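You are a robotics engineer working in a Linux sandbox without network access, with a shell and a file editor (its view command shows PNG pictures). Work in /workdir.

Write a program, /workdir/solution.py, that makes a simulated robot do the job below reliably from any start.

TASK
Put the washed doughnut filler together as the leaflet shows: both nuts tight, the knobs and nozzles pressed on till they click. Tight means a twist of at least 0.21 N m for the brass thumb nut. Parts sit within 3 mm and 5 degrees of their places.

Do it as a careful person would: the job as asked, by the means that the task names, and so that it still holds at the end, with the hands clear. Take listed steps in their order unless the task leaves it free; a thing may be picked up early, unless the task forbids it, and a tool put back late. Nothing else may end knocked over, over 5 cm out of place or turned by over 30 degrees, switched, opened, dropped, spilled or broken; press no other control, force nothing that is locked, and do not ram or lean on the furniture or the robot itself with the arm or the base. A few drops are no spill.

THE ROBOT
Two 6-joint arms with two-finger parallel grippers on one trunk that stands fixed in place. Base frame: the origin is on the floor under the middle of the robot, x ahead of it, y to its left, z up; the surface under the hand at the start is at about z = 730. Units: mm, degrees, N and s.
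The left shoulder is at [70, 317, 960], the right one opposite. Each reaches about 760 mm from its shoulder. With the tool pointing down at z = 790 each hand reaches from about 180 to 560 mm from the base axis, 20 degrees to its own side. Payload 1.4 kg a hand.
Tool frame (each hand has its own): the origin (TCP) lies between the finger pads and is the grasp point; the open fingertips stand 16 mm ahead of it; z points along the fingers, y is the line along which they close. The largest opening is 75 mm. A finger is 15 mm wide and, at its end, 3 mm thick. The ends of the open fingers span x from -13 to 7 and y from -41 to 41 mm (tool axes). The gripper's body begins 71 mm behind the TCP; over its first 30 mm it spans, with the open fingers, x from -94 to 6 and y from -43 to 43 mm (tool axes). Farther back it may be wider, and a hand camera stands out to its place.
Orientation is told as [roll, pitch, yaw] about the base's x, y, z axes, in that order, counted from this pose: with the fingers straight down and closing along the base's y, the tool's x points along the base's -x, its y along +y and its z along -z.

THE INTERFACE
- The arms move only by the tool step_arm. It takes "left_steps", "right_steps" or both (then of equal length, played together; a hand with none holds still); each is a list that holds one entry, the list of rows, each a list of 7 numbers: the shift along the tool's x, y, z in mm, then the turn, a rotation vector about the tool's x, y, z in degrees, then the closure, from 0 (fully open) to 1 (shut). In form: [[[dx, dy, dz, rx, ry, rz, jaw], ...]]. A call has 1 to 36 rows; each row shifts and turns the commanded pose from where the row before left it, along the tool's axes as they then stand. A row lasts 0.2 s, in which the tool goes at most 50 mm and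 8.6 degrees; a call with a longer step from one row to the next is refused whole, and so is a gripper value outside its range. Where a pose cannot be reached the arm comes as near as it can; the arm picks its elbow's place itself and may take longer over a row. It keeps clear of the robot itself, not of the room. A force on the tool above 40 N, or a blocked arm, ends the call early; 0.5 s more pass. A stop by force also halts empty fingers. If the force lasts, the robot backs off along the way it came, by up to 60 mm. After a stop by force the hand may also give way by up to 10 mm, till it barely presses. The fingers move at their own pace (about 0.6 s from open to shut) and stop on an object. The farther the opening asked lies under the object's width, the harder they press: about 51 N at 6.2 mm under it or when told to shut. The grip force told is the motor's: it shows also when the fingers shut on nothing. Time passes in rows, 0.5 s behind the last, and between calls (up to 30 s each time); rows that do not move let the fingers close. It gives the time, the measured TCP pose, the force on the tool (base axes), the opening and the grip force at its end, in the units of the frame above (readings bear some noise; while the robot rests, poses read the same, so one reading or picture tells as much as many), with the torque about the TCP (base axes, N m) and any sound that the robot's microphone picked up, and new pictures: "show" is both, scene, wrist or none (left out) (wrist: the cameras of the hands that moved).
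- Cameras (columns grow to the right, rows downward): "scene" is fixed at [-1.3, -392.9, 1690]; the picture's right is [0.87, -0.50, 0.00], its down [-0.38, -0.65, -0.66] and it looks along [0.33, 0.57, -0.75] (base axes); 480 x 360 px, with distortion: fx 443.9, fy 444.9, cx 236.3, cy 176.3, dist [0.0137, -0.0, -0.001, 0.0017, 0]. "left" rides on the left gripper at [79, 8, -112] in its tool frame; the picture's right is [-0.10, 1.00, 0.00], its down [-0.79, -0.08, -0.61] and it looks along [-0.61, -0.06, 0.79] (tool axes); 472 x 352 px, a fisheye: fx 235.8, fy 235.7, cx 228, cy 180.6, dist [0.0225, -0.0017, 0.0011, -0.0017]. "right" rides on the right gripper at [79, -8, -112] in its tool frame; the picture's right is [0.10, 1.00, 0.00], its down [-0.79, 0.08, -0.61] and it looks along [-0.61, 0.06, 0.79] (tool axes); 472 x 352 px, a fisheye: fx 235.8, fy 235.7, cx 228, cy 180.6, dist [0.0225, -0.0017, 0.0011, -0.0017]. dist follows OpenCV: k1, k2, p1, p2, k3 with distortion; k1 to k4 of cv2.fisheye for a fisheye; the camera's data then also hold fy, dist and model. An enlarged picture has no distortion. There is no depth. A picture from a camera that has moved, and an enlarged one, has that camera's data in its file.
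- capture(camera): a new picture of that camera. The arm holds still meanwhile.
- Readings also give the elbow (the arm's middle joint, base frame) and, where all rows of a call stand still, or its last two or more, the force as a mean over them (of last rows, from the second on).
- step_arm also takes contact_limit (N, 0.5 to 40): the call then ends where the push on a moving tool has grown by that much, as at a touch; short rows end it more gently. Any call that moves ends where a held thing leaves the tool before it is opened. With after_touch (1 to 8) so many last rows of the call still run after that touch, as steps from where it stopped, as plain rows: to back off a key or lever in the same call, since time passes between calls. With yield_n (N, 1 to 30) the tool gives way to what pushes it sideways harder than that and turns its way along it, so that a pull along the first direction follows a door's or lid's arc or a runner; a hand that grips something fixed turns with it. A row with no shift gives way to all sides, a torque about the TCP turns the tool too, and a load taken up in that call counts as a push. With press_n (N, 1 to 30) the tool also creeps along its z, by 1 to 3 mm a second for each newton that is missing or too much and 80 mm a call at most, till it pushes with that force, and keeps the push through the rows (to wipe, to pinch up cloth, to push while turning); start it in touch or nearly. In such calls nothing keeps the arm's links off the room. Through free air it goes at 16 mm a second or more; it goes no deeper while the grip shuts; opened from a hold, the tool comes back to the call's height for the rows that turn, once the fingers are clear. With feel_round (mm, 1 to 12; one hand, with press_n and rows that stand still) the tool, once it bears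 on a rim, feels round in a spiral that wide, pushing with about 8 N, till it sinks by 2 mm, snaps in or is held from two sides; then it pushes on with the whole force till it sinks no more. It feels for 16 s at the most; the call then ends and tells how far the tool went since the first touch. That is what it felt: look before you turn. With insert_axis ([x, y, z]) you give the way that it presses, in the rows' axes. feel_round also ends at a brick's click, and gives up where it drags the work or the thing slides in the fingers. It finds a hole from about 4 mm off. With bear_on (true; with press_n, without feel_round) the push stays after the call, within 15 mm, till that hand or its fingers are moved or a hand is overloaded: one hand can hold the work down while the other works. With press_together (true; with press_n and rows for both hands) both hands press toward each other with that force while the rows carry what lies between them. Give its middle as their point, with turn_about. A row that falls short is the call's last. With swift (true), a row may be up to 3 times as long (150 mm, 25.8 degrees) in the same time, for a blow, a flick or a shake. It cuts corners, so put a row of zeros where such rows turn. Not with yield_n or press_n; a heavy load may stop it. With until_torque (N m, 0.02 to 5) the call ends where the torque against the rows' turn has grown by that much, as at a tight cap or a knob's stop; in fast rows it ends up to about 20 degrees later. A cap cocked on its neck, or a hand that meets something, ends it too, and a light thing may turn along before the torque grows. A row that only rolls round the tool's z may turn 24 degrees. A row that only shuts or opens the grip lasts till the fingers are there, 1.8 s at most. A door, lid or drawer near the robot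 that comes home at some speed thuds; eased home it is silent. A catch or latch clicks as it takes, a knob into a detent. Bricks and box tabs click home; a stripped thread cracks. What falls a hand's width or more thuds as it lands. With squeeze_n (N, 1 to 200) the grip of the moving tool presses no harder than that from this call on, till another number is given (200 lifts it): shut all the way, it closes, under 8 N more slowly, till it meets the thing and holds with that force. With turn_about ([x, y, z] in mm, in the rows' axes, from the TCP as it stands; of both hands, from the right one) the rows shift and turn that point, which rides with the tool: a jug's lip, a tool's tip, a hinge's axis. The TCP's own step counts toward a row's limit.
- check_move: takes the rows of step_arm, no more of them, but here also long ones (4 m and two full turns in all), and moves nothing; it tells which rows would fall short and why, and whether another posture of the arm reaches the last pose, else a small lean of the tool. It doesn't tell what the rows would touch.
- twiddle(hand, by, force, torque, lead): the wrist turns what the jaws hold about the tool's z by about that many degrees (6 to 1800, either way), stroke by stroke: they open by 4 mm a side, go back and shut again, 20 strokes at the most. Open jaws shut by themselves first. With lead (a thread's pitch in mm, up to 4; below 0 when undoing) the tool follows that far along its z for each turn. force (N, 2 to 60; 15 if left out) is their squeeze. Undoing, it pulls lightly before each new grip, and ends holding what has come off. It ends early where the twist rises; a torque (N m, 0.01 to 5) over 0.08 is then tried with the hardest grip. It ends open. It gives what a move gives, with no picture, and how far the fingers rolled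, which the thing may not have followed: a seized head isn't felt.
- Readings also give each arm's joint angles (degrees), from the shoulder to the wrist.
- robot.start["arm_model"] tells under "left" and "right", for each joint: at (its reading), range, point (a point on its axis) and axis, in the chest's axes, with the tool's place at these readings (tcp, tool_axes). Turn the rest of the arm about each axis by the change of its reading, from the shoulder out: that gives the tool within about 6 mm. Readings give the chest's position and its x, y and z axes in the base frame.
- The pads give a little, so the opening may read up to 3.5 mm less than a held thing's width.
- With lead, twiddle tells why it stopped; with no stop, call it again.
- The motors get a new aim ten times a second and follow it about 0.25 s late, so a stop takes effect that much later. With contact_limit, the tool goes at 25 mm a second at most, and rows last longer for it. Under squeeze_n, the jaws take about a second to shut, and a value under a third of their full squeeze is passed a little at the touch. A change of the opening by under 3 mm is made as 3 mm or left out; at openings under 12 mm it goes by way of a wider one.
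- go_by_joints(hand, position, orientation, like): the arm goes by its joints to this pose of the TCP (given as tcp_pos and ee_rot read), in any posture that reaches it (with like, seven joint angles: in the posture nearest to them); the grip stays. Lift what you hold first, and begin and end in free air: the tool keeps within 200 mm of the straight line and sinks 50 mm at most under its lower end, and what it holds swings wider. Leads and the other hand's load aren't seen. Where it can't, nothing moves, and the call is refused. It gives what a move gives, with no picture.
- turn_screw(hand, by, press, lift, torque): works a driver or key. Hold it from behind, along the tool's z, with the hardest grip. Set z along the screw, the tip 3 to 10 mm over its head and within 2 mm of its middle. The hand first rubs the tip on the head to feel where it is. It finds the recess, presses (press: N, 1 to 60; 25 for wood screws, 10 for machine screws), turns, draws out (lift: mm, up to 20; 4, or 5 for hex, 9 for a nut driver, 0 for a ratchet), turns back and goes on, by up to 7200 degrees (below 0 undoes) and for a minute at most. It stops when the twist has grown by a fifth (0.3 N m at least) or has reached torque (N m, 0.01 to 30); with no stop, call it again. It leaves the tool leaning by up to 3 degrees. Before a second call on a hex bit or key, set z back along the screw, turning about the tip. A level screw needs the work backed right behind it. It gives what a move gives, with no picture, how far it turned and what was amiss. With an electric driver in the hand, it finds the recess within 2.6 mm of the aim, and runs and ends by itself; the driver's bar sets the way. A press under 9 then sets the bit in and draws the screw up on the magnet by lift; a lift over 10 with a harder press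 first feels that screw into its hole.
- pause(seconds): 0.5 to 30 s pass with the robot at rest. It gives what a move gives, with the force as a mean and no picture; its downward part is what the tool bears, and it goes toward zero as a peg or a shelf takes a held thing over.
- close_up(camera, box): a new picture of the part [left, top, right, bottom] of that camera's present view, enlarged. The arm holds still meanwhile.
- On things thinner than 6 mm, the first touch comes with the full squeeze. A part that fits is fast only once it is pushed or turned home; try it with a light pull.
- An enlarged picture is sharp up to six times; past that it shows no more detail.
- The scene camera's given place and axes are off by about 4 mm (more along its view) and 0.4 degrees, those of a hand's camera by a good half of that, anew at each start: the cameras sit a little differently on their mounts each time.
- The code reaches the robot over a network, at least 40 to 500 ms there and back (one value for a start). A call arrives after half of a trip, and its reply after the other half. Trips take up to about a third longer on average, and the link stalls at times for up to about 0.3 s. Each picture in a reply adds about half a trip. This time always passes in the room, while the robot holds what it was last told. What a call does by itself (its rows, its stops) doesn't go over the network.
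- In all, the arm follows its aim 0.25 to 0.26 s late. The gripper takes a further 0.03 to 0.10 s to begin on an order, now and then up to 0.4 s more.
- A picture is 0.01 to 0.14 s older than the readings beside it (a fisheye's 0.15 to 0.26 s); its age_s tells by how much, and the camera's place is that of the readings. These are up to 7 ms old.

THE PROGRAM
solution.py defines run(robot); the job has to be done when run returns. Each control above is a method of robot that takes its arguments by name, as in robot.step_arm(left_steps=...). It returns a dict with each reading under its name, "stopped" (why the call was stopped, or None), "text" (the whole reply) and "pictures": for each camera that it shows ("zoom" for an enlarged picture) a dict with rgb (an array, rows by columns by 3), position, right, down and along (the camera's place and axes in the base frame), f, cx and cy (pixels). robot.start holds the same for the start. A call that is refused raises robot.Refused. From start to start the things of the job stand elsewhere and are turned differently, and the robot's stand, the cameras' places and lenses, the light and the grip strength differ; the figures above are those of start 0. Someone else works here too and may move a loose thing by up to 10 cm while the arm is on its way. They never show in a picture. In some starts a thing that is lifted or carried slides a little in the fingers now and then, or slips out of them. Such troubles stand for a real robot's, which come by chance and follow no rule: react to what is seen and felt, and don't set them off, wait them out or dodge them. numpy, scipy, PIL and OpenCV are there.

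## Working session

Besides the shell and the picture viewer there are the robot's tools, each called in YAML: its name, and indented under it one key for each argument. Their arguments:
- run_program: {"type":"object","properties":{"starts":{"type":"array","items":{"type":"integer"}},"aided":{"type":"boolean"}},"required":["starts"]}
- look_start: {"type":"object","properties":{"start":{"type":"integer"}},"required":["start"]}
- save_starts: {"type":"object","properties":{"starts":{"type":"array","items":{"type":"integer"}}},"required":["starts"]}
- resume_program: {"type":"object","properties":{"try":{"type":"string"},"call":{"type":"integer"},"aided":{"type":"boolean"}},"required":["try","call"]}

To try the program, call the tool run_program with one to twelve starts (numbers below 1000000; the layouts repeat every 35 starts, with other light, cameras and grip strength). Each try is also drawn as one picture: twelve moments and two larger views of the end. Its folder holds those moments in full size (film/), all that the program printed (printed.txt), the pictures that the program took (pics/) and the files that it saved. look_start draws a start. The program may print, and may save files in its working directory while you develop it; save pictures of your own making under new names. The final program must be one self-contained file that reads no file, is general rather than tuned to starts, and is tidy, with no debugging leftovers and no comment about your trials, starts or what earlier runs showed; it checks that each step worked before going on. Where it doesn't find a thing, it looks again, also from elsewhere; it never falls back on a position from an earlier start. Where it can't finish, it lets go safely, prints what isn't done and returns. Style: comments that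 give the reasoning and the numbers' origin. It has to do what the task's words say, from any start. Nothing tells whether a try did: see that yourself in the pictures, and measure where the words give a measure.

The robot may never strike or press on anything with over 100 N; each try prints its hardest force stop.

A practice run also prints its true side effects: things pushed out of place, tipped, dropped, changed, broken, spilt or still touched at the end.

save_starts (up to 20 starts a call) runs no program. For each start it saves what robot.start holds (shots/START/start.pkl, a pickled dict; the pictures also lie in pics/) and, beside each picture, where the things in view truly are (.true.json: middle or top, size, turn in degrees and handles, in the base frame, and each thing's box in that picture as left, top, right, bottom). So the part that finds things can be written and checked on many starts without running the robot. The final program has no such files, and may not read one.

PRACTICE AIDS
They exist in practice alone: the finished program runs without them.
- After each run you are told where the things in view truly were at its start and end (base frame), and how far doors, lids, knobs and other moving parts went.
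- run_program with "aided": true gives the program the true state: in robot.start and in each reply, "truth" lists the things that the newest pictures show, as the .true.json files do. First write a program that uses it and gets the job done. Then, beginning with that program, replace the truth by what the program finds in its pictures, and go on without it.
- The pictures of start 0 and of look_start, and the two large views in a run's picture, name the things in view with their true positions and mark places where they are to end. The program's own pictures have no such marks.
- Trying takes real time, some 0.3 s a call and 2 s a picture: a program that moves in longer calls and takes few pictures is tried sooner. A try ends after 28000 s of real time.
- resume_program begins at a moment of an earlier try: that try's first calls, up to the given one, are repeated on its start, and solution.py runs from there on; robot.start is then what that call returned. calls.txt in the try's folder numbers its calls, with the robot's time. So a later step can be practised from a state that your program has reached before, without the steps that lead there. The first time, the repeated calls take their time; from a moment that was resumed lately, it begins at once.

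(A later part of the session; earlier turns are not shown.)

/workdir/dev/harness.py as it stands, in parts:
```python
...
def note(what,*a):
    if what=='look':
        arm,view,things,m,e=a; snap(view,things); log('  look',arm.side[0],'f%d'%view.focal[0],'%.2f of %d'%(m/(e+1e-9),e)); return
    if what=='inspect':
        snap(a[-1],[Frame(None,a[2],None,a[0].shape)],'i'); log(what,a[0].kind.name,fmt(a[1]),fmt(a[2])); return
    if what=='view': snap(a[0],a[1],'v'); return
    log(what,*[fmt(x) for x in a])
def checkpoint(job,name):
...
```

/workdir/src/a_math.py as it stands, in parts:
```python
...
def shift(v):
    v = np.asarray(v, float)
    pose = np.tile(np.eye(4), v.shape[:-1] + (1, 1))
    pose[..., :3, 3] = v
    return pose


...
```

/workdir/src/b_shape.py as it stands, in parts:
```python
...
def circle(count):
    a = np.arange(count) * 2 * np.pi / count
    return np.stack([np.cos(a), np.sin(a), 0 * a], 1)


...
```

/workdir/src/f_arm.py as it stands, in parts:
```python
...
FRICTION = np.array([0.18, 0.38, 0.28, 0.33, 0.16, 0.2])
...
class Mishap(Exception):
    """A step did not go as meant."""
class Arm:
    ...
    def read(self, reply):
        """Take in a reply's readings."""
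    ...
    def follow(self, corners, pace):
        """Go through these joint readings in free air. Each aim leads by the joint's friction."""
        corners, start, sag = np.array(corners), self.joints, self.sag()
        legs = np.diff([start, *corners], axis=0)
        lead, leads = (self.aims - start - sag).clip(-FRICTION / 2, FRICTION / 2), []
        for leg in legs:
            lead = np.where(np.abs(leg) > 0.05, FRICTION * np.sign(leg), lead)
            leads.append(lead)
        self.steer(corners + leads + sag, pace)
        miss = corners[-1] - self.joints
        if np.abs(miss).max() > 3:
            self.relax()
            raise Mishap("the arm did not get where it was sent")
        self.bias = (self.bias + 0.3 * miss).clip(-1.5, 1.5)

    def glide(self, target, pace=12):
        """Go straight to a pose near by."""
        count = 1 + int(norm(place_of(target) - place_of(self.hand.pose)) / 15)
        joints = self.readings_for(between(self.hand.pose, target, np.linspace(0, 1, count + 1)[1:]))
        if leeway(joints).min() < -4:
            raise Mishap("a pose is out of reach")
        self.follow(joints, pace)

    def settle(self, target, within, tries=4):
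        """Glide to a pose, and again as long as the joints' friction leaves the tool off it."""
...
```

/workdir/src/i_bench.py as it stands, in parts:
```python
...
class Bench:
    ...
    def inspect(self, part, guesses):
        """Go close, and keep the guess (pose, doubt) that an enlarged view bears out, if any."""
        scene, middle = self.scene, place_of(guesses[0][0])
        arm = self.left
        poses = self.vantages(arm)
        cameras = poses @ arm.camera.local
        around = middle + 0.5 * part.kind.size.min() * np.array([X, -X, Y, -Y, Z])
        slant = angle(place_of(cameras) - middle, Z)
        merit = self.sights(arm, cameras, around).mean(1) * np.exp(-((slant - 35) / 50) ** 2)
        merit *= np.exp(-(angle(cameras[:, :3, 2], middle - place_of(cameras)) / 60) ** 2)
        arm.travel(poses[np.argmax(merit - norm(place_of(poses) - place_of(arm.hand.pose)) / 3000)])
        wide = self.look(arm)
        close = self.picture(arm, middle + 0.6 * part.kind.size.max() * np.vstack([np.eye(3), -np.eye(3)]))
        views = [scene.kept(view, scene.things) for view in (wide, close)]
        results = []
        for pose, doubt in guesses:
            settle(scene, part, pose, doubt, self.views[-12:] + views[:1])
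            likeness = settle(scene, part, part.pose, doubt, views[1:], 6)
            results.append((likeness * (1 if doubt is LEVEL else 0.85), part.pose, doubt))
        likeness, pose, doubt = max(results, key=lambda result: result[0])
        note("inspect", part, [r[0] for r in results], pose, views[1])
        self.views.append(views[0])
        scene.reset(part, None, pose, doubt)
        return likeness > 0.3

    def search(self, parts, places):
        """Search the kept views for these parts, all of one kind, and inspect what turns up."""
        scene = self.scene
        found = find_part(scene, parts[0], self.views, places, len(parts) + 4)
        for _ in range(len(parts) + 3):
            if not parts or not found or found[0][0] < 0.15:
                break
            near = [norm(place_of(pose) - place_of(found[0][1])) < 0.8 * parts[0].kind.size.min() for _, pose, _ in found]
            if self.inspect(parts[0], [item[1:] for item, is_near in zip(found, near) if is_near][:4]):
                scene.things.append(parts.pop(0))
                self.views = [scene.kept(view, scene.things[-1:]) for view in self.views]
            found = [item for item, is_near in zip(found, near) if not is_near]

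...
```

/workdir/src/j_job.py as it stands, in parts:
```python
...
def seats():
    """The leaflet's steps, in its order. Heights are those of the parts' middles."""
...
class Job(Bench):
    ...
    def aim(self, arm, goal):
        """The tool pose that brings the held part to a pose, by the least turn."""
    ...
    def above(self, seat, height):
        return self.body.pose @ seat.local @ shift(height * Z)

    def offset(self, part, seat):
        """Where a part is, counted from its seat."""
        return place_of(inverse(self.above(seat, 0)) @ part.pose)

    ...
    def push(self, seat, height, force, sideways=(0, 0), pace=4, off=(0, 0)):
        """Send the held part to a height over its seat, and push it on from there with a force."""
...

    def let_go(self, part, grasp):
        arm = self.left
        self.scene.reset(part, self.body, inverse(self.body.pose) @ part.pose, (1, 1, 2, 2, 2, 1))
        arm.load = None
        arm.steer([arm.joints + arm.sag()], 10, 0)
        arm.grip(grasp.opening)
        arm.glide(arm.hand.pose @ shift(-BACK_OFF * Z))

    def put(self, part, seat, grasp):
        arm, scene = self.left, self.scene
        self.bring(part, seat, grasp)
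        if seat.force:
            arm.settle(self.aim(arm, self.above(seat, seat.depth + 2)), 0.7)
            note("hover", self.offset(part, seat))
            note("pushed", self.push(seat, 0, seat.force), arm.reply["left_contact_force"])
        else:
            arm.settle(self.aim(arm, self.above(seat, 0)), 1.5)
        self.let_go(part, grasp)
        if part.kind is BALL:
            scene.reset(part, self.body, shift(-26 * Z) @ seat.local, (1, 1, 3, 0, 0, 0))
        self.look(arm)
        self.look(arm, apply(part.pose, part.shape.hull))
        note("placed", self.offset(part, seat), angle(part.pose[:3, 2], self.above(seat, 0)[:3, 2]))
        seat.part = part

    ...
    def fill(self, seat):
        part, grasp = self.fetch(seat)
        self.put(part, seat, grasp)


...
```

```bash
cd /workdir; python - <<'E'
p='/workdir/src/i_bench.py'; s=open(p).read()
s=s.replace('return likeness > 0.3','return likeness > 0.17').replace('found[0][0] < 0.15','found[0][0] < 0.08')
s=s.replace('likeness = settle(scene, part, part.pose, doubt, views[1:], 6)\n            results.append((likeness *','score = settle(scene, part, part.pose, doubt, views[1:], 6)\n            results.append((score *').replace('likeness, pose, doubt = max(results','score, pose, doubt = max(results').replace('return likeness > 0.17','return score > 0.17')
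open(p,'w').write(s)
p='/workdir/src/f_arm.py'; s=open(p).read()
s=s.replace("lead = np.where(np.abs(leg) > 0.05, FRICTION * np.sign(leg), lead)","lead = np.where(np.abs(leg) > 0.1, FRICTION * np.tanh(leg / 0.25), lead)")
s=s.replace("self.bias + 0.3 * miss","self.bias + 0.2 * miss")
open(p,'w').write(s)
p='/workdir/src/j_job.py'; s=open(p).read()
s=s.replace('''            arm.settle(self.aim(arm, self.above(seat, seat.depth + 2)), 0.7)
            note("hover", self.offset(part, seat))
            note("pushed", self.push(seat, 0, seat.force), arm.reply["left_contact_force"])
''','''            self.enter(part, seat)
            note("pushed", self.push(seat, 0, seat.force), arm.reply["left_contact_force"])
''')
s=s.replace('''    def let_go(self''','''    def enter(self, part, seat):
        """Tap the part lightly on its seat's mouth, at and round the aim, till it goes in."""
        arm = self.left
        for off in [0 * X] * 2 + [*(1.3 * circle(4)), 0 * X, *(2.4 * circle(6))]:
            arm.settle(self.aim(arm, self.above(seat, seat.depth + 2.5) @ shift(off)), 0.8, 3)
            hover = self.offset(part, seat)
            reached = self.push(seat, seat.depth - 4, 1.5, off=off[:2])
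            note("tap", off, hover, reached, arm.reply["left_contact_force"])
            if reached[2] < seat.depth - 3.5:
                return
            arm.glide(self.aim(arm, self.above(seat, seat.depth + 6)))
        raise Mishap(f"the {part.kind.name} does not go in")

    def let_go(self''')
open(p,'w').write(s)
E
cat > solution.py <<'E'
import sys; sys.path.insert(0,'/workdir/dev')
import harness as H
from harness import *
def body(job):
    for i,seat in enumerate(job.seats[:7]):
        if not seat.part:
            job.fill(seat); H.checkpoint(job,'s%02d'%i)
def run(robot): H.run(robot,body)
E
```

```text
(no output)
```

run_program:
  starts: [1,4]

```text
start 1: the program ran to its end; ended at 63 s after 23 calls; force stops 0; side effects: none; picture: runs/017_start1/film.png
truly, at the start (base frame, mm): red valve ball middle [467.0, 643.0, 739.0], turned 25.0 degrees; steel barrel middle [617.0, 417.0, 760.0], turned -18.0 degrees; white piston middle [481.0, 581.0, 796.0], turned -89.0 degrees; red valve ball middle [310.0, 324.0, 739.0], turned -107.0 degrees; steel barrel middle [308.0, 380.0, 747.0], turned -179.0 degrees; white piston middle [482.0, 526.0, 796.0], turned -89.0 degrees; red valve ball middle [586.0, 562.0, 739.0], turned -28.0 degrees; steel barrel middle [553.0, 672.0, 760.0], turned 25.0 degrees; white piston middle [483.0, 471.0, 796.0], turned -89.0 degrees; grey clamp plate middle [388.0, -16.0, 760.0], turned -2.0 degrees; red press bar middle [385.0, -83.0, 760.0], turned -2.0 degrees; black knob middle [316.0, 579.0, 762.0], turned -89.0 degrees; white nozzle middle [298.0, 62.0, 750.0], turned -92.0 degrees; black knob middle [317.0, 524.0, 762.0], turned -89.0 degrees; white nozzle middle [300.0, 117.0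, 750.0], turned -92.0 degrees; black knob middle [318.0, 469.0, 762.0], turned -89.0 degrees
truly, at the end (base frame, mm): red valve ball middle [467.0, 643.0, 739.0], turned 25.0 degrees; white piston middle [481.0, 581.0, 796.0], turned -89.0 degrees; red valve ball middle [310.0, 324.0, 739.0], turned -107.0 degrees; steel barrel middle [308.0, 380.0, 747.0], turned -179.0 degrees; white piston middle [482.0, 526.0, 796.0], turned -89.0 degrees; red valve ball middle [586.0, 562.0, 739.0], turned -28.0 degrees; steel barrel middle [553.0, 672.0, 760.0], turned 25.0 degrees; white piston middle [483.0, 471.0, 796.0], turned -89.0 degrees; grey clamp plate middle [388.0, -16.0, 760.0], turned -2.0 degrees; red press bar middle [385.0, -83.0, 760.0], turned -2.0 degrees; black knob middle [316.0, 579.0, 762.0], turned -89.0 degrees; white nozzle middle [298.0, 62.0, 750.0], turned -92.0 degrees; black knob middle [317.0, 524.0, 762.0], turned -89.0 degrees; white nozzle middle [300.0, 117.0, 750.0], turned -92.0 degrees; black knob middle [318.0, 469.0, 762.0], turned -89.0 degrees; white nozzle middle [435.0, 112.0, 750.0], turned -92.0 degrees
robot); job.prepare(); checkpoint(job,'prepared')
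                          ~~~~~~~~~~~^^
  File "/workdir/src/j_job.py", line 35, in prepare
    self.find_fixtures()
    ~~~~~~~~~~~~~~~~~~^^
  File "/workdir/src/i_bench.py", line 88, in find_fixtures
    raise Mishap("the filler, its trays or its leaflet are not to be seen")
harness.Mishap: the filler, its trays or its leaflet are not to be seen

start 4: the program ran to its end; ended at 348 s after 212 calls; force stops 0; side effects: none; picture: runs/017_start4/film.png
truly, at the start (base frame, mm): red valve ball middle [497.0, 622.0, 739.0], turned 110.0 degrees; steel barrel middle [540.0, 481.0, 760.0], turned 145.0 degrees; white piston middle [482.0, 545.0, 796.0], turned -92.0 degrees; red valve ball middle [304.0, 204.0, 739.0], turned 5.0 degrees; steel barrel middle [557.0, 354.0, 760.0], turned 45.0 degrees; white piston middle [481.0, 490.0, 796.0], turned -92.0 degrees; red valve ball middle [324.0, 617.0, 739.0], turned 177.0 degrees; steel barrel middle [232.0, 350.0, 760.0], turned 117.0 degrees; white piston middle [479.0, 435.0, 796.0], turned -92.0 degrees; grey clamp plate middle [372.0, -106.0, 760.0], turned 8.0 degrees; red press bar middle [382.0, -173.0, 760.0], turned 8.0 degrees; black knob middle [317.0, 550.0, 763.0], turned -92.0 degrees; white nozzle middle [269.0, -46.0, 750.0], turned -82.0 degrees; black knob middle [316.0, 495.0, 762.0], turned -92.0 degrees; white nozzle middle [261.0, 8.0, 750.0], turned -82.0 degrees; black knob middle [314.0, 440.0, 762.0], turned -92.0 degrees
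truly, at the end (base frame, mm): steel barrel middle [374.0, 280.0, 827.0], turned 86.0 degrees; white piston middle [482.0, 545.0, 796.0], turned -92.0 degrees; steel barrel middle [374.0, 170.0, 827.0], turned 106.0 degrees; white piston middle [481.0, 490.0, 796.0], turned -92.0 degrees; steel barrel middle [374.0, 225.0, 827.0], turned -167.0 degrees; white piston middle [479.0, 435.0, 796.0], turned -92.0 degrees; grey clamp plate middle [374.0, 225.0, 859.0], turned -90.0 degrees; red press bar middle [382.0, -173.0, 760.0], turned 8.0 degrees; black knob middle [317.0, 550.0, 763.0], turned -92.0 degrees; white nozzle middle [269.0, -46.0, 750.0], turned -82.0 degrees; black knob middle [316.0, 495.0, 762.0], turned -92.0 degrees; white nozzle middle [261.0, 8.0, 750.0], turned -82.0 degrees; black knob middle [314.0, 440.0, 762.0], turned -92.0 degrees; white nozzle middle [395.0, 28.0, 750.0], turned -82.0 degrees; brass thumb nut middle [279.0, 266.0, 738.0], turned 179.0 degrees; brass thumb nut middle [234.0, 161.0, 738.0], turned 20.0 degrees
```

```bash
cd /workdir; for r in runs/017_*; do echo $r; cat $r/dev.log | grep -v -e '  look' -e go_by -e fixture -e settle -e CHECK -e ' pick' -e gripped -e '^  File' -e '^    [a-z~]'| sed 's/|x [^)]*)/)/g' | cut -c1-200; done
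```

```text
runs/017_start1
  23    63   40 Traceback (most recent call last):
                          ~~~~~~~~~~~^^
harness.Mishap: the filler, its trays or its leaflet are not to be seen

runs/017_start4
  11    17    7 scan 682 11 0.03 0.02
  36    65   12 inspect ball [0.52] (343.1,613.3,739.3|z 0.00,0.00,1.00)
  39    70   12 inspect ball [0.55] (323.6,197.7,740.3|z -0.00,0.00,1.00)
  42    74   13 inspect ball [0.36] (517.6,617.9,739.5|z 0.00,-0.00,1.00)
  45    80   15 inspect nut [0.56 0.56 0.56 0.34] (298.1,258.7,738.7|z 0.01,-0.01,1.00)
  48    83   16 inspect nut [0.47 0.47 0.47 0.00] (252.6,152.6,738.2|z 0.00,-0.01,1.00)
  51   105   32 inspect barrel [0.41 0.39] (249.9,344.9,760.3|z 0.01,0.01,1.00)
  54   109   33 inspect barrel [0.37 0.00 0.05 0.10] (558.9,476.6,759.9|z 0.01,0.01,1.00)
  57   112   34 inspect barrel [0.33 0.26] (576.3,349.1,758.8|z 0.01,-0.00,1.00)
  57   112   34 plan ball(342.5,612.6,739.3|z 0.00,-0.00,1.00) [1.76 2.02 1.95] (-1.0,0.0,11.5|z 0.00,0.00,-1.00)
  72   138   35 inhand [ 0.53 -0.    0.04  0.    0.04  0.  ]
  78   144   36 placed [  0.   0. -26.] 0.00
  78   144   36 plan ball(517.6,617.9,739.5|z 0.00,-0.00,1.00) [2.07 2.03] (-1.0,0.0,11.5|z 0.00,0.00,-1.00)
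  94   174   37 inhand [-0.56  0.   -0.36  0.    0.   -0.  ]
 100   181   37 placed [  0.  -0. -26.] 0.00
 100   181   37 plan ball(322.5,197.0,740.3|z -0.00,0.00,1.00) [2.07] (-1.0,0.0,11.5|z 0.00,0.00,-1.00)
 113   202   38 inhand [-1.57  0.03  0.02 -0.   -0.08 -0.  ]
 119   208   39 placed [ -0.   0. -26.] 0.00
 119   208   39 plan barrel(249.6,344.5,760.6|z 0.02,-0.00,1.00) [0.00 0.34 0.36] (-3.0,0.0,24.0|z 0.00,0.00,-1.00)
 132   229   40 inhand [-1.49  0.03 -0.33 -0.13 -1.88 -0.01]
 134   232   40 tap [0. 0. 0.] [ 0.3   0.37 10.29] [-0.27  0.92  0.96] [-0.60 -0.70 -0.40]
 135   234   40 pushed [0.33 1.   0.55] [0.80 -0.90 6.20]
 140   239   41 placed [0.47 0.7  0.41] 0.11
 140   239   41 plan barrel(558.9,475.6,759.9|z 0.02,0.01,1.00) [0.48 0.49] (-5.6,0.0,22.5|z 0.34,0.00,-0.94)
 155   264   42 inhand [-1.45  0.05  0.   -0.21 -0.15  0.07]
 159   270   42 tap [0. 0. 0.] [ 0.31 -0.27 10.06] [-0.87  0.71  2.2 ] [0.50 -0.20 -0.90]
 160   272   42 pushed [-0.83  0.7   0.13] [-0.50 -0.70 5.10]
 165   277   43 placed [-0.44  0.65 -0.09] 1.09
 165   277   43 plan barrel(577.1,348.0,758.6|z 0.02,-0.01,1.00) [0.48] (-5.6,0.0,22.5|z 0.34,0.00,-0.94)
 180   301   44 inhand [-0.7  -0.18  0.28 -0.04 -1.29  0.02]
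 184   307   44 tap [0. 0. 0.] [ 1.41 -0.25 10.95] [0.38 0.16 2.72] [0.60 -0.50 -0.50]
 185   309   44 pushed [-0.49  0.49 -0.99] [-0.20 0.00 3.20]
 190   314   45 placed [-0.19 -0.01 -1.  ] 0.95
 190   314   45 plan plate(391.3,-115.0,760.3|z 0.00,0.00,1.00) [0.36] (-0.0,-5.6,6.5|z 0.00,0.34,-0.94)
 204   336   46 inhand [ 0.16 -0.1  -1.78  0.09  0.27 -0.08]
 206   340   46 tap [0. 0. 0.] [-0.07 -0.15 28.41] [-0.33  0.14 18.83] [2.10 1.30 -0.20]
 207   343   46 pushed [-0.97  0.8  -3.23] [0.60 0.50 2.60]
 212   348   46 placed [-0.33  1.53 -2.86] 0.74
```

```bash
cd /workdir && ls . src dev tmp runs && wc -l src/*.py && cat src/a_math.py src/b_shape.py
```

```text
.:
dev
pics
runs
shots
solution.py
src
start0
tmp
tools.py

dev:
__pycache__
base.py
core.py
dims.py
fit0.py
fix0.py
harness.py
load.py
res.py
resume.json

runs:
002_start1
003_start0
005_start0
005_start14
005_start7
005_start9
006_start0
006_start10
006_start13
006_start3
006_start5
006_start7
007_start16
007_start51
008_start3
009_start1
009_start11
009_start12
009_start16
009_start2
009_start4
009_start7
009_start8
010_start0
011_start0
012_start0
013_start0
014_start0
015_start0
016_start0
017_start1
017_start4

src:
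a_math.py
b_shape.py
c_parts.py
d_view.py
e_scene.py
f_arm.py
g_search.py
h_grasp.py
i_bench.py
j_job.py

tmp:
ba1.pkl
ba1.py
ba2.pkl
ba2.py
ba3.pkl
ba3.py
fing.py
ims.pkl
k.py
o1.txt
o2.txt
s.png
s2.png
sh.py
sol_h.py
t1.pkl
t1.py
t2.py
t3.py
t4.py
tr.py
tr2.py
tr3.py
v.py
   90 src/a_math.py
  147 src/b_shape.py
  177 src/c_parts.py
  134 src/d_view.py
  164 src/e_scene.py
  276 src/f_arm.py
  166 src/g_search.py
   56 src/h_grasp.py
  185 src/i_bench.py
  170 src/j_job.py
 1565 total
import copy
import functools
import itertools

import cv2
import numpy as np
from scipy.spatial.transform import Rotation

# ---------------------------------------------------------------------------------------------
# Poses are 4 x 4 matrices, in mm; every helper also takes stacks of them.
# ---------------------------------------------------------------------------------------------
X, Y, Z = np.eye(3)


def norm(v):
    return np.linalg.norm(v, axis=-1)


def unit(v):
    v = np.asarray(v, float)
    return v / (norm(v)[..., None] + 1e-12)


def shift(v):
    v = np.asarray(v, float)
    pose = np.tile(np.eye(4), v.shape[:-1] + (1, 1))
    pose[..., :3, 3] = v
    return pose


def turn(axis, degrees=1.0):
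    """A turn about an axis through the origin; a rotation vector in degrees will do alone."""
    vector = np.asarray(axis, float) * np.asarray(degrees, float)[..., None]
    pose = shift(0 * vector)
    matrices = Rotation.from_rotvec(vector.reshape(-1, 3), degrees=True).as_matrix()
    pose[..., :3, :3] = matrices.reshape(vector.shape + (3,))
    return pose


def turn_of(pose):
    """The rotation vector of a pose, in degrees."""
    vectors = Rotation.from_matrix(pose[..., :3, :3].reshape(-1, 3, 3)).as_rotvec(degrees=True)
    return vectors.reshape(pose.shape[:-2] + (3,))


def place_of(pose):
    return pose[..., :3, 3]


def inverse(pose):
    return np.linalg.inv(pose)


def apply(pose, points):
    """Rows of points, carried by a pose (or by each of a stack)."""
    return points @ np.swapaxes(pose[..., :3, :3], -1, -2) + pose[..., None, :3, 3]


def nudge(pose, twist, about):
    """The pose after a shift twist[:3] and a turn twist[3:] about a point, in base axes."""
    return shift(about + twist[..., :3]) @ turn(twist[..., 3:]) @ shift(-about) @ pose


def twist_between(start, end, about):
    """The twist that nudges `start` into `end`."""
    step = end @ inverse(start)
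    return np.concatenate([apply(step, about[None])[..., 0, :] - about, turn_of(step)], -1)


def between(start, end, shares):
    """Poses on the straight way from one pose to another."""
    shares = np.asarray(shares, float)[..., None]
    about = place_of(start)
    return nudge(start, shares * twist_between(start, end, about), about)


def angle(a, b):
    return np.degrees(np.arccos(np.clip((unit(a) * unit(b)).sum(-1), -1, 1)))


def swing(a, b):
    """The least turn that takes direction a to direction b."""
    axis = np.cross(a, b)
    return turn(unit(axis + 1e-9 * np.cross(a, [0.6, 0.8, 0.1])), angle(a, b))


def lattice(*ranges):
    return np.array(list(itertools.product(*ranges)), float)


# ---------------------------------------------------------------------------------------------
# Shapes: what a thing fills (for clearance and sight lines) and which edges it shows.
# ---------------------------------------------------------------------------------------------
class Shape:
    """Boxes and cylinders, with samples (point, tangent) along the edges worth looking for."""

    def __init__(self, step=5.0, side_step=None):
        self.step, self.side_step = step, side_step or step
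        self.solids = []   # (frame, half sizes, is a cylinder along the frame's z)
        self.cones = []    # (frame, r0, z0, r1, z1): round faces, whose outline depends on the view
        self.edges = np.zeros((0, 6))
        self.radius = 0    # of a ball

    def line(self, a, b):
        a, b = np.array(a, float), np.array(b, float)
        count = max(2, int(norm(b - a) / self.step))
        shares = np.linspace(0.06, 0.94, count)[:, None]   # corners are rounded
        self.add_edges(np.eye(4), a + shares * (b - a), np.tile(unit(b - a), (count, 1)))

    def ring(self, centre, radius, frame=np.eye(4), count=None):
        around = circle(count or max(12, int(8 * radius / self.step)))
        self.add_edges(frame, np.array(centre) + radius * around, np.cross(Z, around))

    def add_edges(self, frame, points, tangents):
        rows = np.hstack([apply(frame, points), tangents @ frame[:3, :3].T])
        self.edges = np.vstack([self.edges, rows])

    def box(self, xs, ys, zs, rims=(), corners=False, frame=np.eye(4)):
        """A box; `rims` are the heights at which its outline counts as an edge."""
        low, high = np.array([xs, ys, zs], float).T
        self.solids.append((frame @ shift((low + high) / 2), (high - low) / 2, False))
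        for z in rims:
            for i in (0, 1):
                self.line((xs[0], ys[i], z), (xs[1], ys[i], z))
                self.line((xs[i], ys[0], z), (xs[i], ys[1], z))
        if corners:
            for x, y in itertools.product(xs, ys):
                self.line((x, y, zs[0]), (x, y, zs[1]))

    def lathe(self, sections, rings=(), frame=np.eye(4)):
        """A round thing along the frame's z: sections (r0, z0, r1, z1) and edge rings (r, z)."""
        for r0, z0, r1, z1 in sections:
            r = (r0 + r1) / 2
            self.solids.append((frame @ shift((z0 + z1) / 2 * Z), np.array([r, r, (z1 - z0) / 2]), True))
            self.cones.append((frame, r0, z0, r1, z1))
        for r, z in rings:
            self.ring(z * Z, r, frame)

    def outline(self, pose, eye):
        """Points and tangents of all edges, hidden or not, at a pose (or a stack) from the eye."""
        stack = pose.shape[:-2]
        eye = apply(inverse(pose), eye[None])
        points = [np.broadcast_to(self.edges[:, :3], stack + (len(self.edges), 3))]
        tangents = [np.broadcast_to(self.edges[:, 3:], points[0].shape)]
        for frame, r0, z0, r1, z1 in self.cones:
            local = apply(inverse(frame), eye)
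            # The sight line grazes a cone along the two generators at this angle from the eye.
            level = r0 + (r1 - r0) / (z1 - z0) * (local[..., 2] - z0)
            graze = np.arccos(np.clip(level / (norm(local[..., :2]) + 1e-6), -1, 1))
            shares = np.linspace(0.1, 0.9, max(2, int((z1 - z0) / self.side_step)))[:, None]
            for side in (-1, 1):
                a = np.arctan2(local[..., 1], local[..., 0]) + side * graze
                out = np.stack([np.cos(a), np.sin(a), 0 * a], -1)
                along = (r1 - r0) * out + (z1 - z0) * Z
                points.append(apply(frame, r0 * out + z0 * Z + shares * along))
                tangents.append(np.broadcast_to(unit(along) @ frame[:3, :3].T, points[-1].shape))
        if self.radius:
            sight, share = unit(eye), self.radius / norm(eye)[..., None]
            across = unit(np.cross(sight, [0.01, 1, 0]))
            around = circle(24)
            out = around[:, :1] * across + around[:, 1:2] * np.cross(sight, across)
            points.append(self.radius * (share * sight + np.sqrt(np.abs(1 - share ** 2)) * out))
            tangents.append(np.cross(sight, out))
        return (apply(pose, np.concatenate(points, -2)),
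                np.concatenate(tangents, -2) @ np.swapaxes(pose[..., :3, :3], -1, -2))

    @property
    def skin(self):
        """Points well inside the shape, at which a picture should have its colour."""
        spots = np.vstack([0.55 * np.eye(3), -0.55 * np.eye(3)])
        return np.concatenate([apply(frame, spots * half) for frame, half, _ in self.solids])

    def hull(self):
        """Points all over the surface, some 12 mm apart."""
        points = []
        for frame, half, is_round in self.solids:
            xs, ys, zs = (np.linspace(-h, h, 2 + int(h / 7)) for h in half)
            section = half[0] * circle(8) if is_round else lattice(xs, ys, [0])
            points += [apply(frame, section + z * Z) for z in zs]
        return np.concatenate(points)

    def solids_at(self, pose):
        return [(pose @ frame, half, is_round) for frame, half, is_round in self.solids]


def circle(count):
    a = np.arange(count) * 2 * np.pi / count
    return np.stack([np.cos(a), np.sin(a), 0 * a], 1)


def gap(solids, points, reach=30.0):
    """Each point's distance from the nearest solid: below 0 inside, `reach` at the most."""
    flat = points.reshape(-1, 3)
    x, y, z = np.ascontiguousarray(flat.T, np.float32)
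    spans = [(c.min() - reach, c.max() + reach) for c in (x, y, z)]
    result = np.full(len(flat), reach)
    for frame, half, is_round in solids:
        middle, size = place_of(frame), np.abs(frame[:3, :3]) @ half
        if any(m + s < low or m - s > high for m, s, (low, high) in zip(middle, size, spans)):
            continue
        low, high = np.float32(middle - size - reach), np.float32(middle + size + reach)
        near = np.flatnonzero((z < high[2]) & (z > low[2]) & (x < high[0]) & (x > low[0])
                              & (y < high[1]) & (y > low[1]))
        local = np.abs((flat[near] - middle) @ frame[:3, :3])
        over = local - half
        if is_round:
            over = np.stack([norm(local[:, :2]) - half[0], over[:, 2]], 1)
        result[near] = np.minimum(result[near], norm(np.maximum(over, 0)) + np.minimum(over.max(1), 0))
    return result.reshape(points.shape[:-1])


def in_sight(solids, points, eye, skin=0.7):
    """Which points the eye sees. Solids lose a thin skin, so that their own edges show."""
    flat = points.reshape(-1, 3)
    seen = np.ones(len(flat), bool)
    rays = unit(flat - eye)
    for frame, half, is_round in solids:
        to_middle = place_of(frame) - eye
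        near = np.flatnonzero(seen & (rays @ to_middle > np.sqrt(max(0, to_middle @ to_middle - half @ half)))
                              if to_middle @ to_middle > half @ half else seen)
        if not len(near):
            continue
        start = -to_middle @ frame[:3, :3]
        way = (flat[near] - eye) @ frame[:3, :3] + 1e-9
        inner = np.maximum(half - skin, 0.1)
        a, b = (-inner - start) / way, (inner - start) / way
        enter, leave = np.minimum(a, b).max(1), np.maximum(a, b).min(1)
        if is_round:
            square = (way[:, :2] ** 2).sum(1)
            middle = -(way[:, :2] @ start[:2]) / square
            root = np.sqrt(np.maximum(middle ** 2 - (start[:2] @ start[:2] - inner[0] ** 2) / square, 0))
            enter, leave = np.maximum(enter, middle - root), np.minimum(leave, middle + root)
        seen[near] = ~((enter < leave) & (enter < 1) & (leave > 0))
    return seen.reshape(points.shape[:-1])
```

```bash
cd /workdir && cat src/c_parts.py src/d_view.py
```

```text
# ---------------------------------------------------------------------------------------------
# The kit. Sizes are the parts' own, in mm, measured in pictures; where they lie is looked up.
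# The body's and the trays' origins lie on the bench, x pointing away from the robot.
# ---------------------------------------------------------------------------------------------
BENCH = 730.0
ROW = (0.0, 55.0, -55.0)     # seats, spigots, holes and pockets all come at this pitch
STUDS = (102.0, -102.0)
# Colours as shares of red, green and blue, with the bench as white.
GREY, RED, BRASS, BLUE = (0.33, 0.33, 0.34), (0.68, 0.16, 0.16), (0.53, 0.39, 0.08), (0.15, 0.32, 0.53)


def body_shape():
    shape = Shape()
    top, front = P(75.0, 'H'), P(32.8, 'bx')
    shape.box((-front, front), (-P(120.3, 'by'), P(120.3, 'by')), (P(32.0, 'bz'), top), [top], True)
    shape.line((-front, -120, P(32.0, 'bz')), (-front, 120, P(32.0, 'bz')))
    foot = P(6.3, 'baz')
    shape.box((P(-38.5, 'bax0'), P(121.0, 'bax1')), (-P(130.0, 'bay'), P(130.0, 'bay')), (0, foot), [foot])
    shape.box((-26, 106), (-100, 100), (6, 32))                        # red plinth
    shape.box((30, 116), (-76, 76), (30, 110))                         # hopper
    rim = P(135.5, 'hz')
    shape.box((P(55.0, 'hx0'), P(119.0, 'hx1')), (-P(82.7, 'hy'), P(82.7, 'hy')), (100, rim), [rim])
    for y in ROW:
        shape.ring((0, y, top), P(19.2, 'sr'))
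        flange, pin, face, tip = P(11.0, 'flr'), P(5.0, 'sgr'), P(37.0, 'flx'), P(51.0, 'sgx')
        shape.lathe([(flange, front, flange, face), (pin, face, pin, tip)],
                    [(flange, face), (P(3.7, 'sgtr'), P(52.6, 'sgt'))],
                    shift((0, y, P(50.6, 'sgz'))) @ turn(Y, -90))
    for y in STUDS:
        shank, thread = P(3.3, 'str'), P(4.0, 'thr')
        shape.lathe([(shank, top, shank, 136), (thread, 136, thread, 151)], [(3.4, P(152.0, 'stz'))], shift(y * Y))
    return shape


def deep_tray_shape():
    shape = Shape(7)
    top = P(20.0, 'lz')
    shape.box((P(-85.2, 'lx0'), P(205.3, 'lx1')), (-P(87.5, 'ly'), P(87.5, 'ly')), (0, top), [0.8, top])
    for y in ROW:
        shape.ring((P(-60.0, 'lhx'), y, top), P(6.9, 'lhr'))
        shape.ring((P(75.0, 'lpx'), y, top), P(20.0, 'lpr'))
    return shape


def flat_tray_shape():
    shape = Shape(7)
    top = P(11.7, 'rz')
    shape.box((P(-140.0, 'rx0'), P(140.5, 'rx1')), (P(-86.2, 'ry0'), P(154.6, 'ry1')), (0, top), [0.8, top])
    return shape


def leaflet_shape():
    """The leaflet on its stand, leaning back by 30 degrees: its outline and printed grid."""
    shape, lean = Shape(12), turn(Y, 30)
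    shape.box((0, 20), (-214, 214), (0, 306), frame=lean)
    lines = [((-213, z), (213, z)) for z in (3, 100, 188, 276, 305)]
    lines += [((y, low), (y, 276)) for y, low in ((213, 3), (101.5, 12), (0, 100), (-101.5, 100), (-213, 3))]
    for ends in lines:
        shape.line(*apply(lean, np.array([(0, y, z) for y, z in ends])))
    return shape


def room_shape():
    """What stands round the body, which is bolted to the bench: bench, walls, the other kit."""
    shape = Shape(12)
    shape.box((-225, 500), (-1100, 560), (-40, 0))
    shape.line((-225, -450, 0), (-225, 540, 0))
    shape.box((-800, 500), (550, 600), (-40, 800))
    shape.box((480, 530), (-1100, 560), (-40, 800))
    shape.box((-180, 400), (-1000, -465), (0, 25))
    shape.box((-150, 400), (-1000, -480), (0, 90))
    return shape


def trunk_shape():
    shape = Shape()
    shape.box((-150, 120), (-150, 150), (500, 1200))
    return shape


# The loose parts have their origin in their middle and their z upward as they are put on.
def ball_shape():
    shape = Shape()
    shape.radius = 9.5
    shape.lathe([(6.5, -6.5, 6.5, 6.5)])
    shape.cones = []
    return shape


def barrel_shape():
    """The wall mirrors the bench and hardly shows, so most samples go to the rim and the hole."""
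    shape = Shape(5, 6)
    shape.lathe([(18, -30, 18, 30)])
    for r, z, count in (P(17.8, 'bor'), 29.6, 24), (P(14.5, 'bir'), 30, 40), (18, -29.5, 20), (P(5.5, 'bhr'), -30, 20):
        shape.ring(z * Z, r, count=count)
    return shape


def nut_shape():
    shape = Shape(3)
    shape.lathe([(14.4, -3, 14.4, 8), (8, -8, 8, -3)],
                [(14.4, 8), (14.4, -3), (4.3, 8), (7.5, -8), (4.5, -8)])
    return shape


def piston_shape():
    shape = Shape(4)
    r, shoulder, stem = P(13.5, 'pr'), P(36.0, 'ptz'), P(3.7, 'psr')
    shape.lathe([(r, -59.5, r, shoulder), (stem, shoulder, stem, 58)],
                [(r, shoulder), (P(2.6, 'ptr'), 59.5), (r, -58.5)])
    return shape


def knob_shape():
    shape = Shape(3)
    shape.lathe([(P(10.8, 'kr0'), -12.5, P(10.8, 'kr0'), 2), (P(11.8, 'kr'), 2, P(11.8, 'kr'), 9), (12, 9, 8, 12.5)],
                [(P(10.8, 'kr0'), P(-11.2, 'kbz')), (P(11.8, 'kr'), P(9.0, 'kz'))])
    return shape


def nozzle_shape():
    shape = Shape(4)
    r, tube, neck, cone = P(11.0, 'nr'), P(3.8, 'ntr'), P(-5.2, 'nc2'), P(-13.0, 'nc')
    shape.lathe([(r, -35, r, cone), (r, cone, tube, neck), (tube, neck, tube, 32)],
                [(r, P(-34.7, 'nb')), (3, P(35.0, 'nt'))])
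    return shape


def slab_shape(width, length, holes):
    shape = Shape()
    shape.box((-width / 2, width / 2), (-length / 2, length / 2), (-6, 6), [-5.7, 5.7])
    for y, r in holes:
        shape.ring((0, y, 6), r)
    return shape


class Kind:
    """A sort of part: shape, colour, the poses that look the same, and the ways it can rest."""

    def __init__(self, name, shape, colour, size, weight, holds, is_round=True):
        self.name, self.shape, self.colour, self.size = name, shape, np.array(colour), np.array(size, float)
        self.weight, self.is_round = weight, is_round
        self.holds = holds     # (z, cost) of the places where it may be gripped
        self.spins = turn(Z, np.arange(0, 360, 15 if is_round else 180))
        if shape.radius:
            self.spins = (self.spins[:, None] @ turn(Y, np.arange(-50, 51, 10))).reshape(-1, 4, 4)
        self.rests = [np.eye(4)] if shape.radius else [np.eye(4), turn(X, 180), turn(Y, 90)]

    def height(self, pose):
        """How far the part's middle is above its lowest point."""
        up = np.abs(pose[2, :3])
        if self.shape.radius:
            return self.shape.radius
        return (np.hypot(*up[:2]) * self.size[0] + up[2] * self.size[2] if self.is_round else up @ self.size) / 2


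BODY, LEAFLET, ROOM, TRUNK = body_shape(), leaflet_shape(), room_shape(), trunk_shape()
DEEP_TRAY, FLAT_TRAY = deep_tray_shape(), flat_tray_shape()
BALL = Kind("ball", ball_shape(), RED, (19, 19, 19), 0, [(0, 0)])
BARREL = Kind("barrel", barrel_shape(), GREY, (36, 36, 60), 1.8, [(16, 0), (0, 0.3)])
NUT = Kind("nut", nut_shape(), BRASS, (28, 28, 16), 0.6, [(2.5, 0)])
PISTON = Kind("piston", piston_shape(), GREY, (27, 27, 119), 0.7, [(24, 0), (0, 1)])
KNOB = Kind("knob", knob_shape(), GREY, (24, 24, 25), 0.1, [(3, 0)])
NOZZLE = Kind("nozzle", nozzle_shape(), GREY, (22, 22, 70), 0.1, [(-22, 0)])
PLATE = Kind("plate", slab_shape(50, 236, [(y, P(14.4, 'ph')) for y in ROW] + [(y, P(4.8, 'phr')) for y in STUDS]),
             GREY, (50, 236, 12), 2.5, [(0, 0)], False)
BAR = Kind("bar", slab_shape(26, 150, [(y, P(4.8, 'bh')) for y in ROW]), RED, (26, 150, 12), 0.6, [(0, 0)], False)
KINDS = [BALL, NUT, BAR, PLATE, PISTON, NOZZLE, KNOB, BARREL]    # the easiest to see come first

# What each tray is made to hold, and where.
DEEP_TRAY_HOLDS = ([(KNOB, shift((0, y, 32.5))) for y in ROW]
                   + [(PISTON, shift((165, y, 65.5))) for y in ROW])
FLAT_TRAY_HOLDS = ([(PLATE, shift((0, 0, 30)) @ turn(Z, 90)), (BAR, shift((0, -68, 30)) @ turn(Z, 90))]
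                   + [(NOZZLE, shift((x, y, 20)) @ turn(Y, -90))
                      for x, y in ((-93.3, 74), (-93.3, 129), (41.7, 129))])


# ---------------------------------------------------------------------------------------------
# Pictures
# ---------------------------------------------------------------------------------------------
class View:
    """One picture, and the frame of the camera that took it."""

    def __init__(self, picture, camera, blinds, white=None):
        self.camera, self.pose = camera, camera.pose
        self.focal = np.array([picture["f"], picture.get("fy", picture["f"])], np.float32)
        self.centre = np.array([picture["cx"], picture["cy"]], np.float32)
        self.fisheye = picture["dist"] if picture.get("model") == "fisheye" else None
        rgb = cv2.GaussianBlur(picture["rgb"].astype(np.float32), (0, 0), 0.7)
        self.white = white_of(rgb) if white is None else white
        self.image = np.clip(rgb * (130 / self.white), 0, 255).astype(np.uint8)
        self.grain = 0.4 + 1.5 * np.percentile(norm(np.diff(rgb[::3], axis=1) * 130 / self.white), 35) / 3 ** 0.5
        self.clear = np.zeros(rgb.shape[:2], np.uint8)
        self.clear[4:-4, 4:-4] = 1
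        if self.fisheye is not None:   # the lens leaves the corners black, from 1.15 f on
            self.clear &= norm(np.indices(self.clear.shape).T - self.centre[::-1]).T < 1.13 * self.focal[0]
        for corners in blinds:
            hull = cv2.convexHull(np.clip(self.project(corners), -3000, 3000).astype(np.int32))
            cv2.fillConvexPoly(self.clear, hull, 0)
        self.clear = cv2.erode(self.clear, np.ones((5, 5), np.uint8))
        self.fresh, self.maps = self.clear, {}

    def kept(self, outlines):
        """The view for a later search, blind to the edges that known things account for."""
        view = copy.copy(self)
        view.camera, view.maps, view.fresh = Frame(None, self.pose), {}, self.fresh.copy()
        for points, tangents, step in outlines:
            ends = self.project(points[:, None] + 0.6 * step * tangents[:, None] * [[-1], [1]])
            cv2.polylines(view.fresh, np.round(ends).astype(np.int32), False, 0, 4)
        return view

    @property
    def eye(self):
        return place_of(self.pose)

    def project(self, points):
        local = (points - self.eye.astype(points.dtype)) @ self.pose[:3, :3].astype(points.dtype)
        if self.fisheye is None:
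            scale = 1 / np.maximum(local[..., 2], 1e-3)
        else:
            off_axis = np.hypot(local[..., 0], local[..., 1]) + 1e-6
            theta = np.arctan2(off_axis, local[..., 2])
            k1, k2, k3, k4 = map(float, self.fisheye)
            square = np.minimum(theta * theta, 1.5)
            scale = theta * (1 + square * (k1 + square * (k2 + square * (k3 + square * k4)))) / off_axis
        return local[..., :2] * scale[..., None] * self.focal + self.centre

    def cell(self, pixels):
        """Row and column of the nearest pixel; outside the picture, of its (masked) border."""
        height, width = self.clear.shape
        return (np.clip(pixels[..., 1] + 0.5, 0, height - 1).astype(int),
                np.clip(pixels[..., 0] + 0.5, 0, width - 1).astype(int))

    def shows(self, points):
        return self.clear[self.cell(self.project(points))] > 0

    def tint(self, points, colour):
        """How like a colour the picture is at these points, from 0 to 1."""
        rgb = self.image[self.cell(self.project(points))] + 3.0
        return np.exp(-0.5 * (norm(rgb / rgb.sum(-1, keepdims=True) - colour) / 0.13) ** 2)

    def lines(self, points, tangents):
        """Where edge samples show: pixels, and unit vectors along and across the edge."""
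        pixels = self.project(points)
        along = unit(self.project(points + 0.1 * tangents) - pixels)
        return pixels, along, along[..., ::-1] * [-1, 1]

    def edges_near(self, lines, doubt):
        """For each sample, how far across it the likeliest edge lies (px) and its weight (0 to 1)."""
        pixels, along, across = lines
        half = int(min(26, 2.5 * doubt.max() + 3))
        steps = np.arange(-half, half + 1.0)
        spots = np.float32(pixels[:, None] + steps[:, None] * across[:, None])
        picture = self.image.astype(np.float32)
        before, middle, after = (cv2.remap(picture, spots + np.float32(side * along[:, None]), None,
                                           cv2.INTER_LINEAR, borderMode=cv2.BORDER_REPLICATE)
                                 for side in (-1.5, 0, 1.5))
        profile = (before + middle + after) / 3
        # Grey levels per pixel across the edge, less what an edge of another direction would add.
        slope = (norm(profile[:, 2:] - profile[:, :-2]) / 2 - 0.2 * norm(after - before)[:, 1:-1]) / 3 ** 0.5
        left, here, right = slope[:, :-2], slope[:, 1:-1], slope[:, 2:]
        peaks = here * (here >= left) * (here >= right)
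        steps = steps[2:-2]
        best = np.argmax(np.minimum(peaks, 12) * np.exp(-0.5 * (steps / doubt[:, None]) ** 2), 1)
        left, here, right, peak = (a[np.arange(len(best)), best] for a in (left, here, right, peaks))
        miss = steps[best] + np.clip(0.5 * (left - right) / (left - 2 * here + right - 1e-6), -0.5, 0.5)
        return miss, self.strength(peak) / (1 + (miss / (0.8 * doubt)) ** 2) ** 2

    def strength(self, slope):
        """0 for a slope that the picture's grain may give, 1 for one that is surely an edge."""
        return np.clip((slope - self.grain) / (1 + self.grain), 0, 1)

    def edge_maps(self, slack):
        """For each of 8 directions: is there such an edge within `slack` px, beyond chance?"""
        if slack not in self.maps:
            dx, dy = (cv2.Sobel(self.image, cv2.CV_32F, 1 - i, i, scale=1 / 8) for i in (0, 1))
            xx, xy, yy = ((a * b).mean(2) for a, b in ((dx, dx), (dx, dy), (dy, dy)))
            layers = []
            for a in np.arange(8) * np.pi / 8:
                square = np.abs(xx * np.cos(a) ** 2 + xy * np.sin(2 * a) + yy * np.sin(a) ** 2)
                slope = np.sqrt(square) - 2 * np.sqrt(np.abs(xx + yy - square))
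                layer = np.float32(self.strength(slope) * self.fresh)
                layer = cv2.dilate(layer, np.ones((2 * slack - 1,) * 2, np.uint8))
                layers.append(cv2.GaussianBlur(layer, (0, 0), 0.6 * slack))
            layers = np.array(layers)
            self.maps[slack] = np.int8(100 * (layers - 0.7 * layers.mean(0)))
        return self.maps[slack]

    def busy(self, points):
        """How much unexplained edge there is within some 10 px of each point."""
        if "busy" not in self.maps:
            self.maps["busy"] = cv2.blur(self.edge_maps(2).max(0).clip(0).astype(np.uint8), (21, 21))
        return self.maps["busy"][self.cell(self.project(points))] / 100

    def votes(self, points, tangents, offsets, slack):
        """The summed edge evidence for an outline at each of many offsets, and the samples' count."""
        across = self.lines(points, tangents)[2]
        layer = np.round(np.arctan2(across[:, 1], across[:, 0]) * 8 / np.pi).astype(int) % 8
        row, column = self.cell(self.project(np.float32(points) + np.float32(offsets[:, None])))
        clear = self.fresh[row, column]
        return (self.edge_maps(slack)[layer, row, column] * clear).sum(1) / 100, clear.sum(1)


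def white_of(rgb):
    """The bench's colour: that of the bright and nearly grey pixels."""
    pixels = rgb[::4, ::4].reshape(-1, 3)
    pixels = pixels[np.ptp(pixels, axis=1) < 0.22 * pixels.max(1)]
    bright = pixels.sum(1)
    return np.median(pixels[bright > 0.6 * np.percentile(bright, 90)], 0) + 1
```

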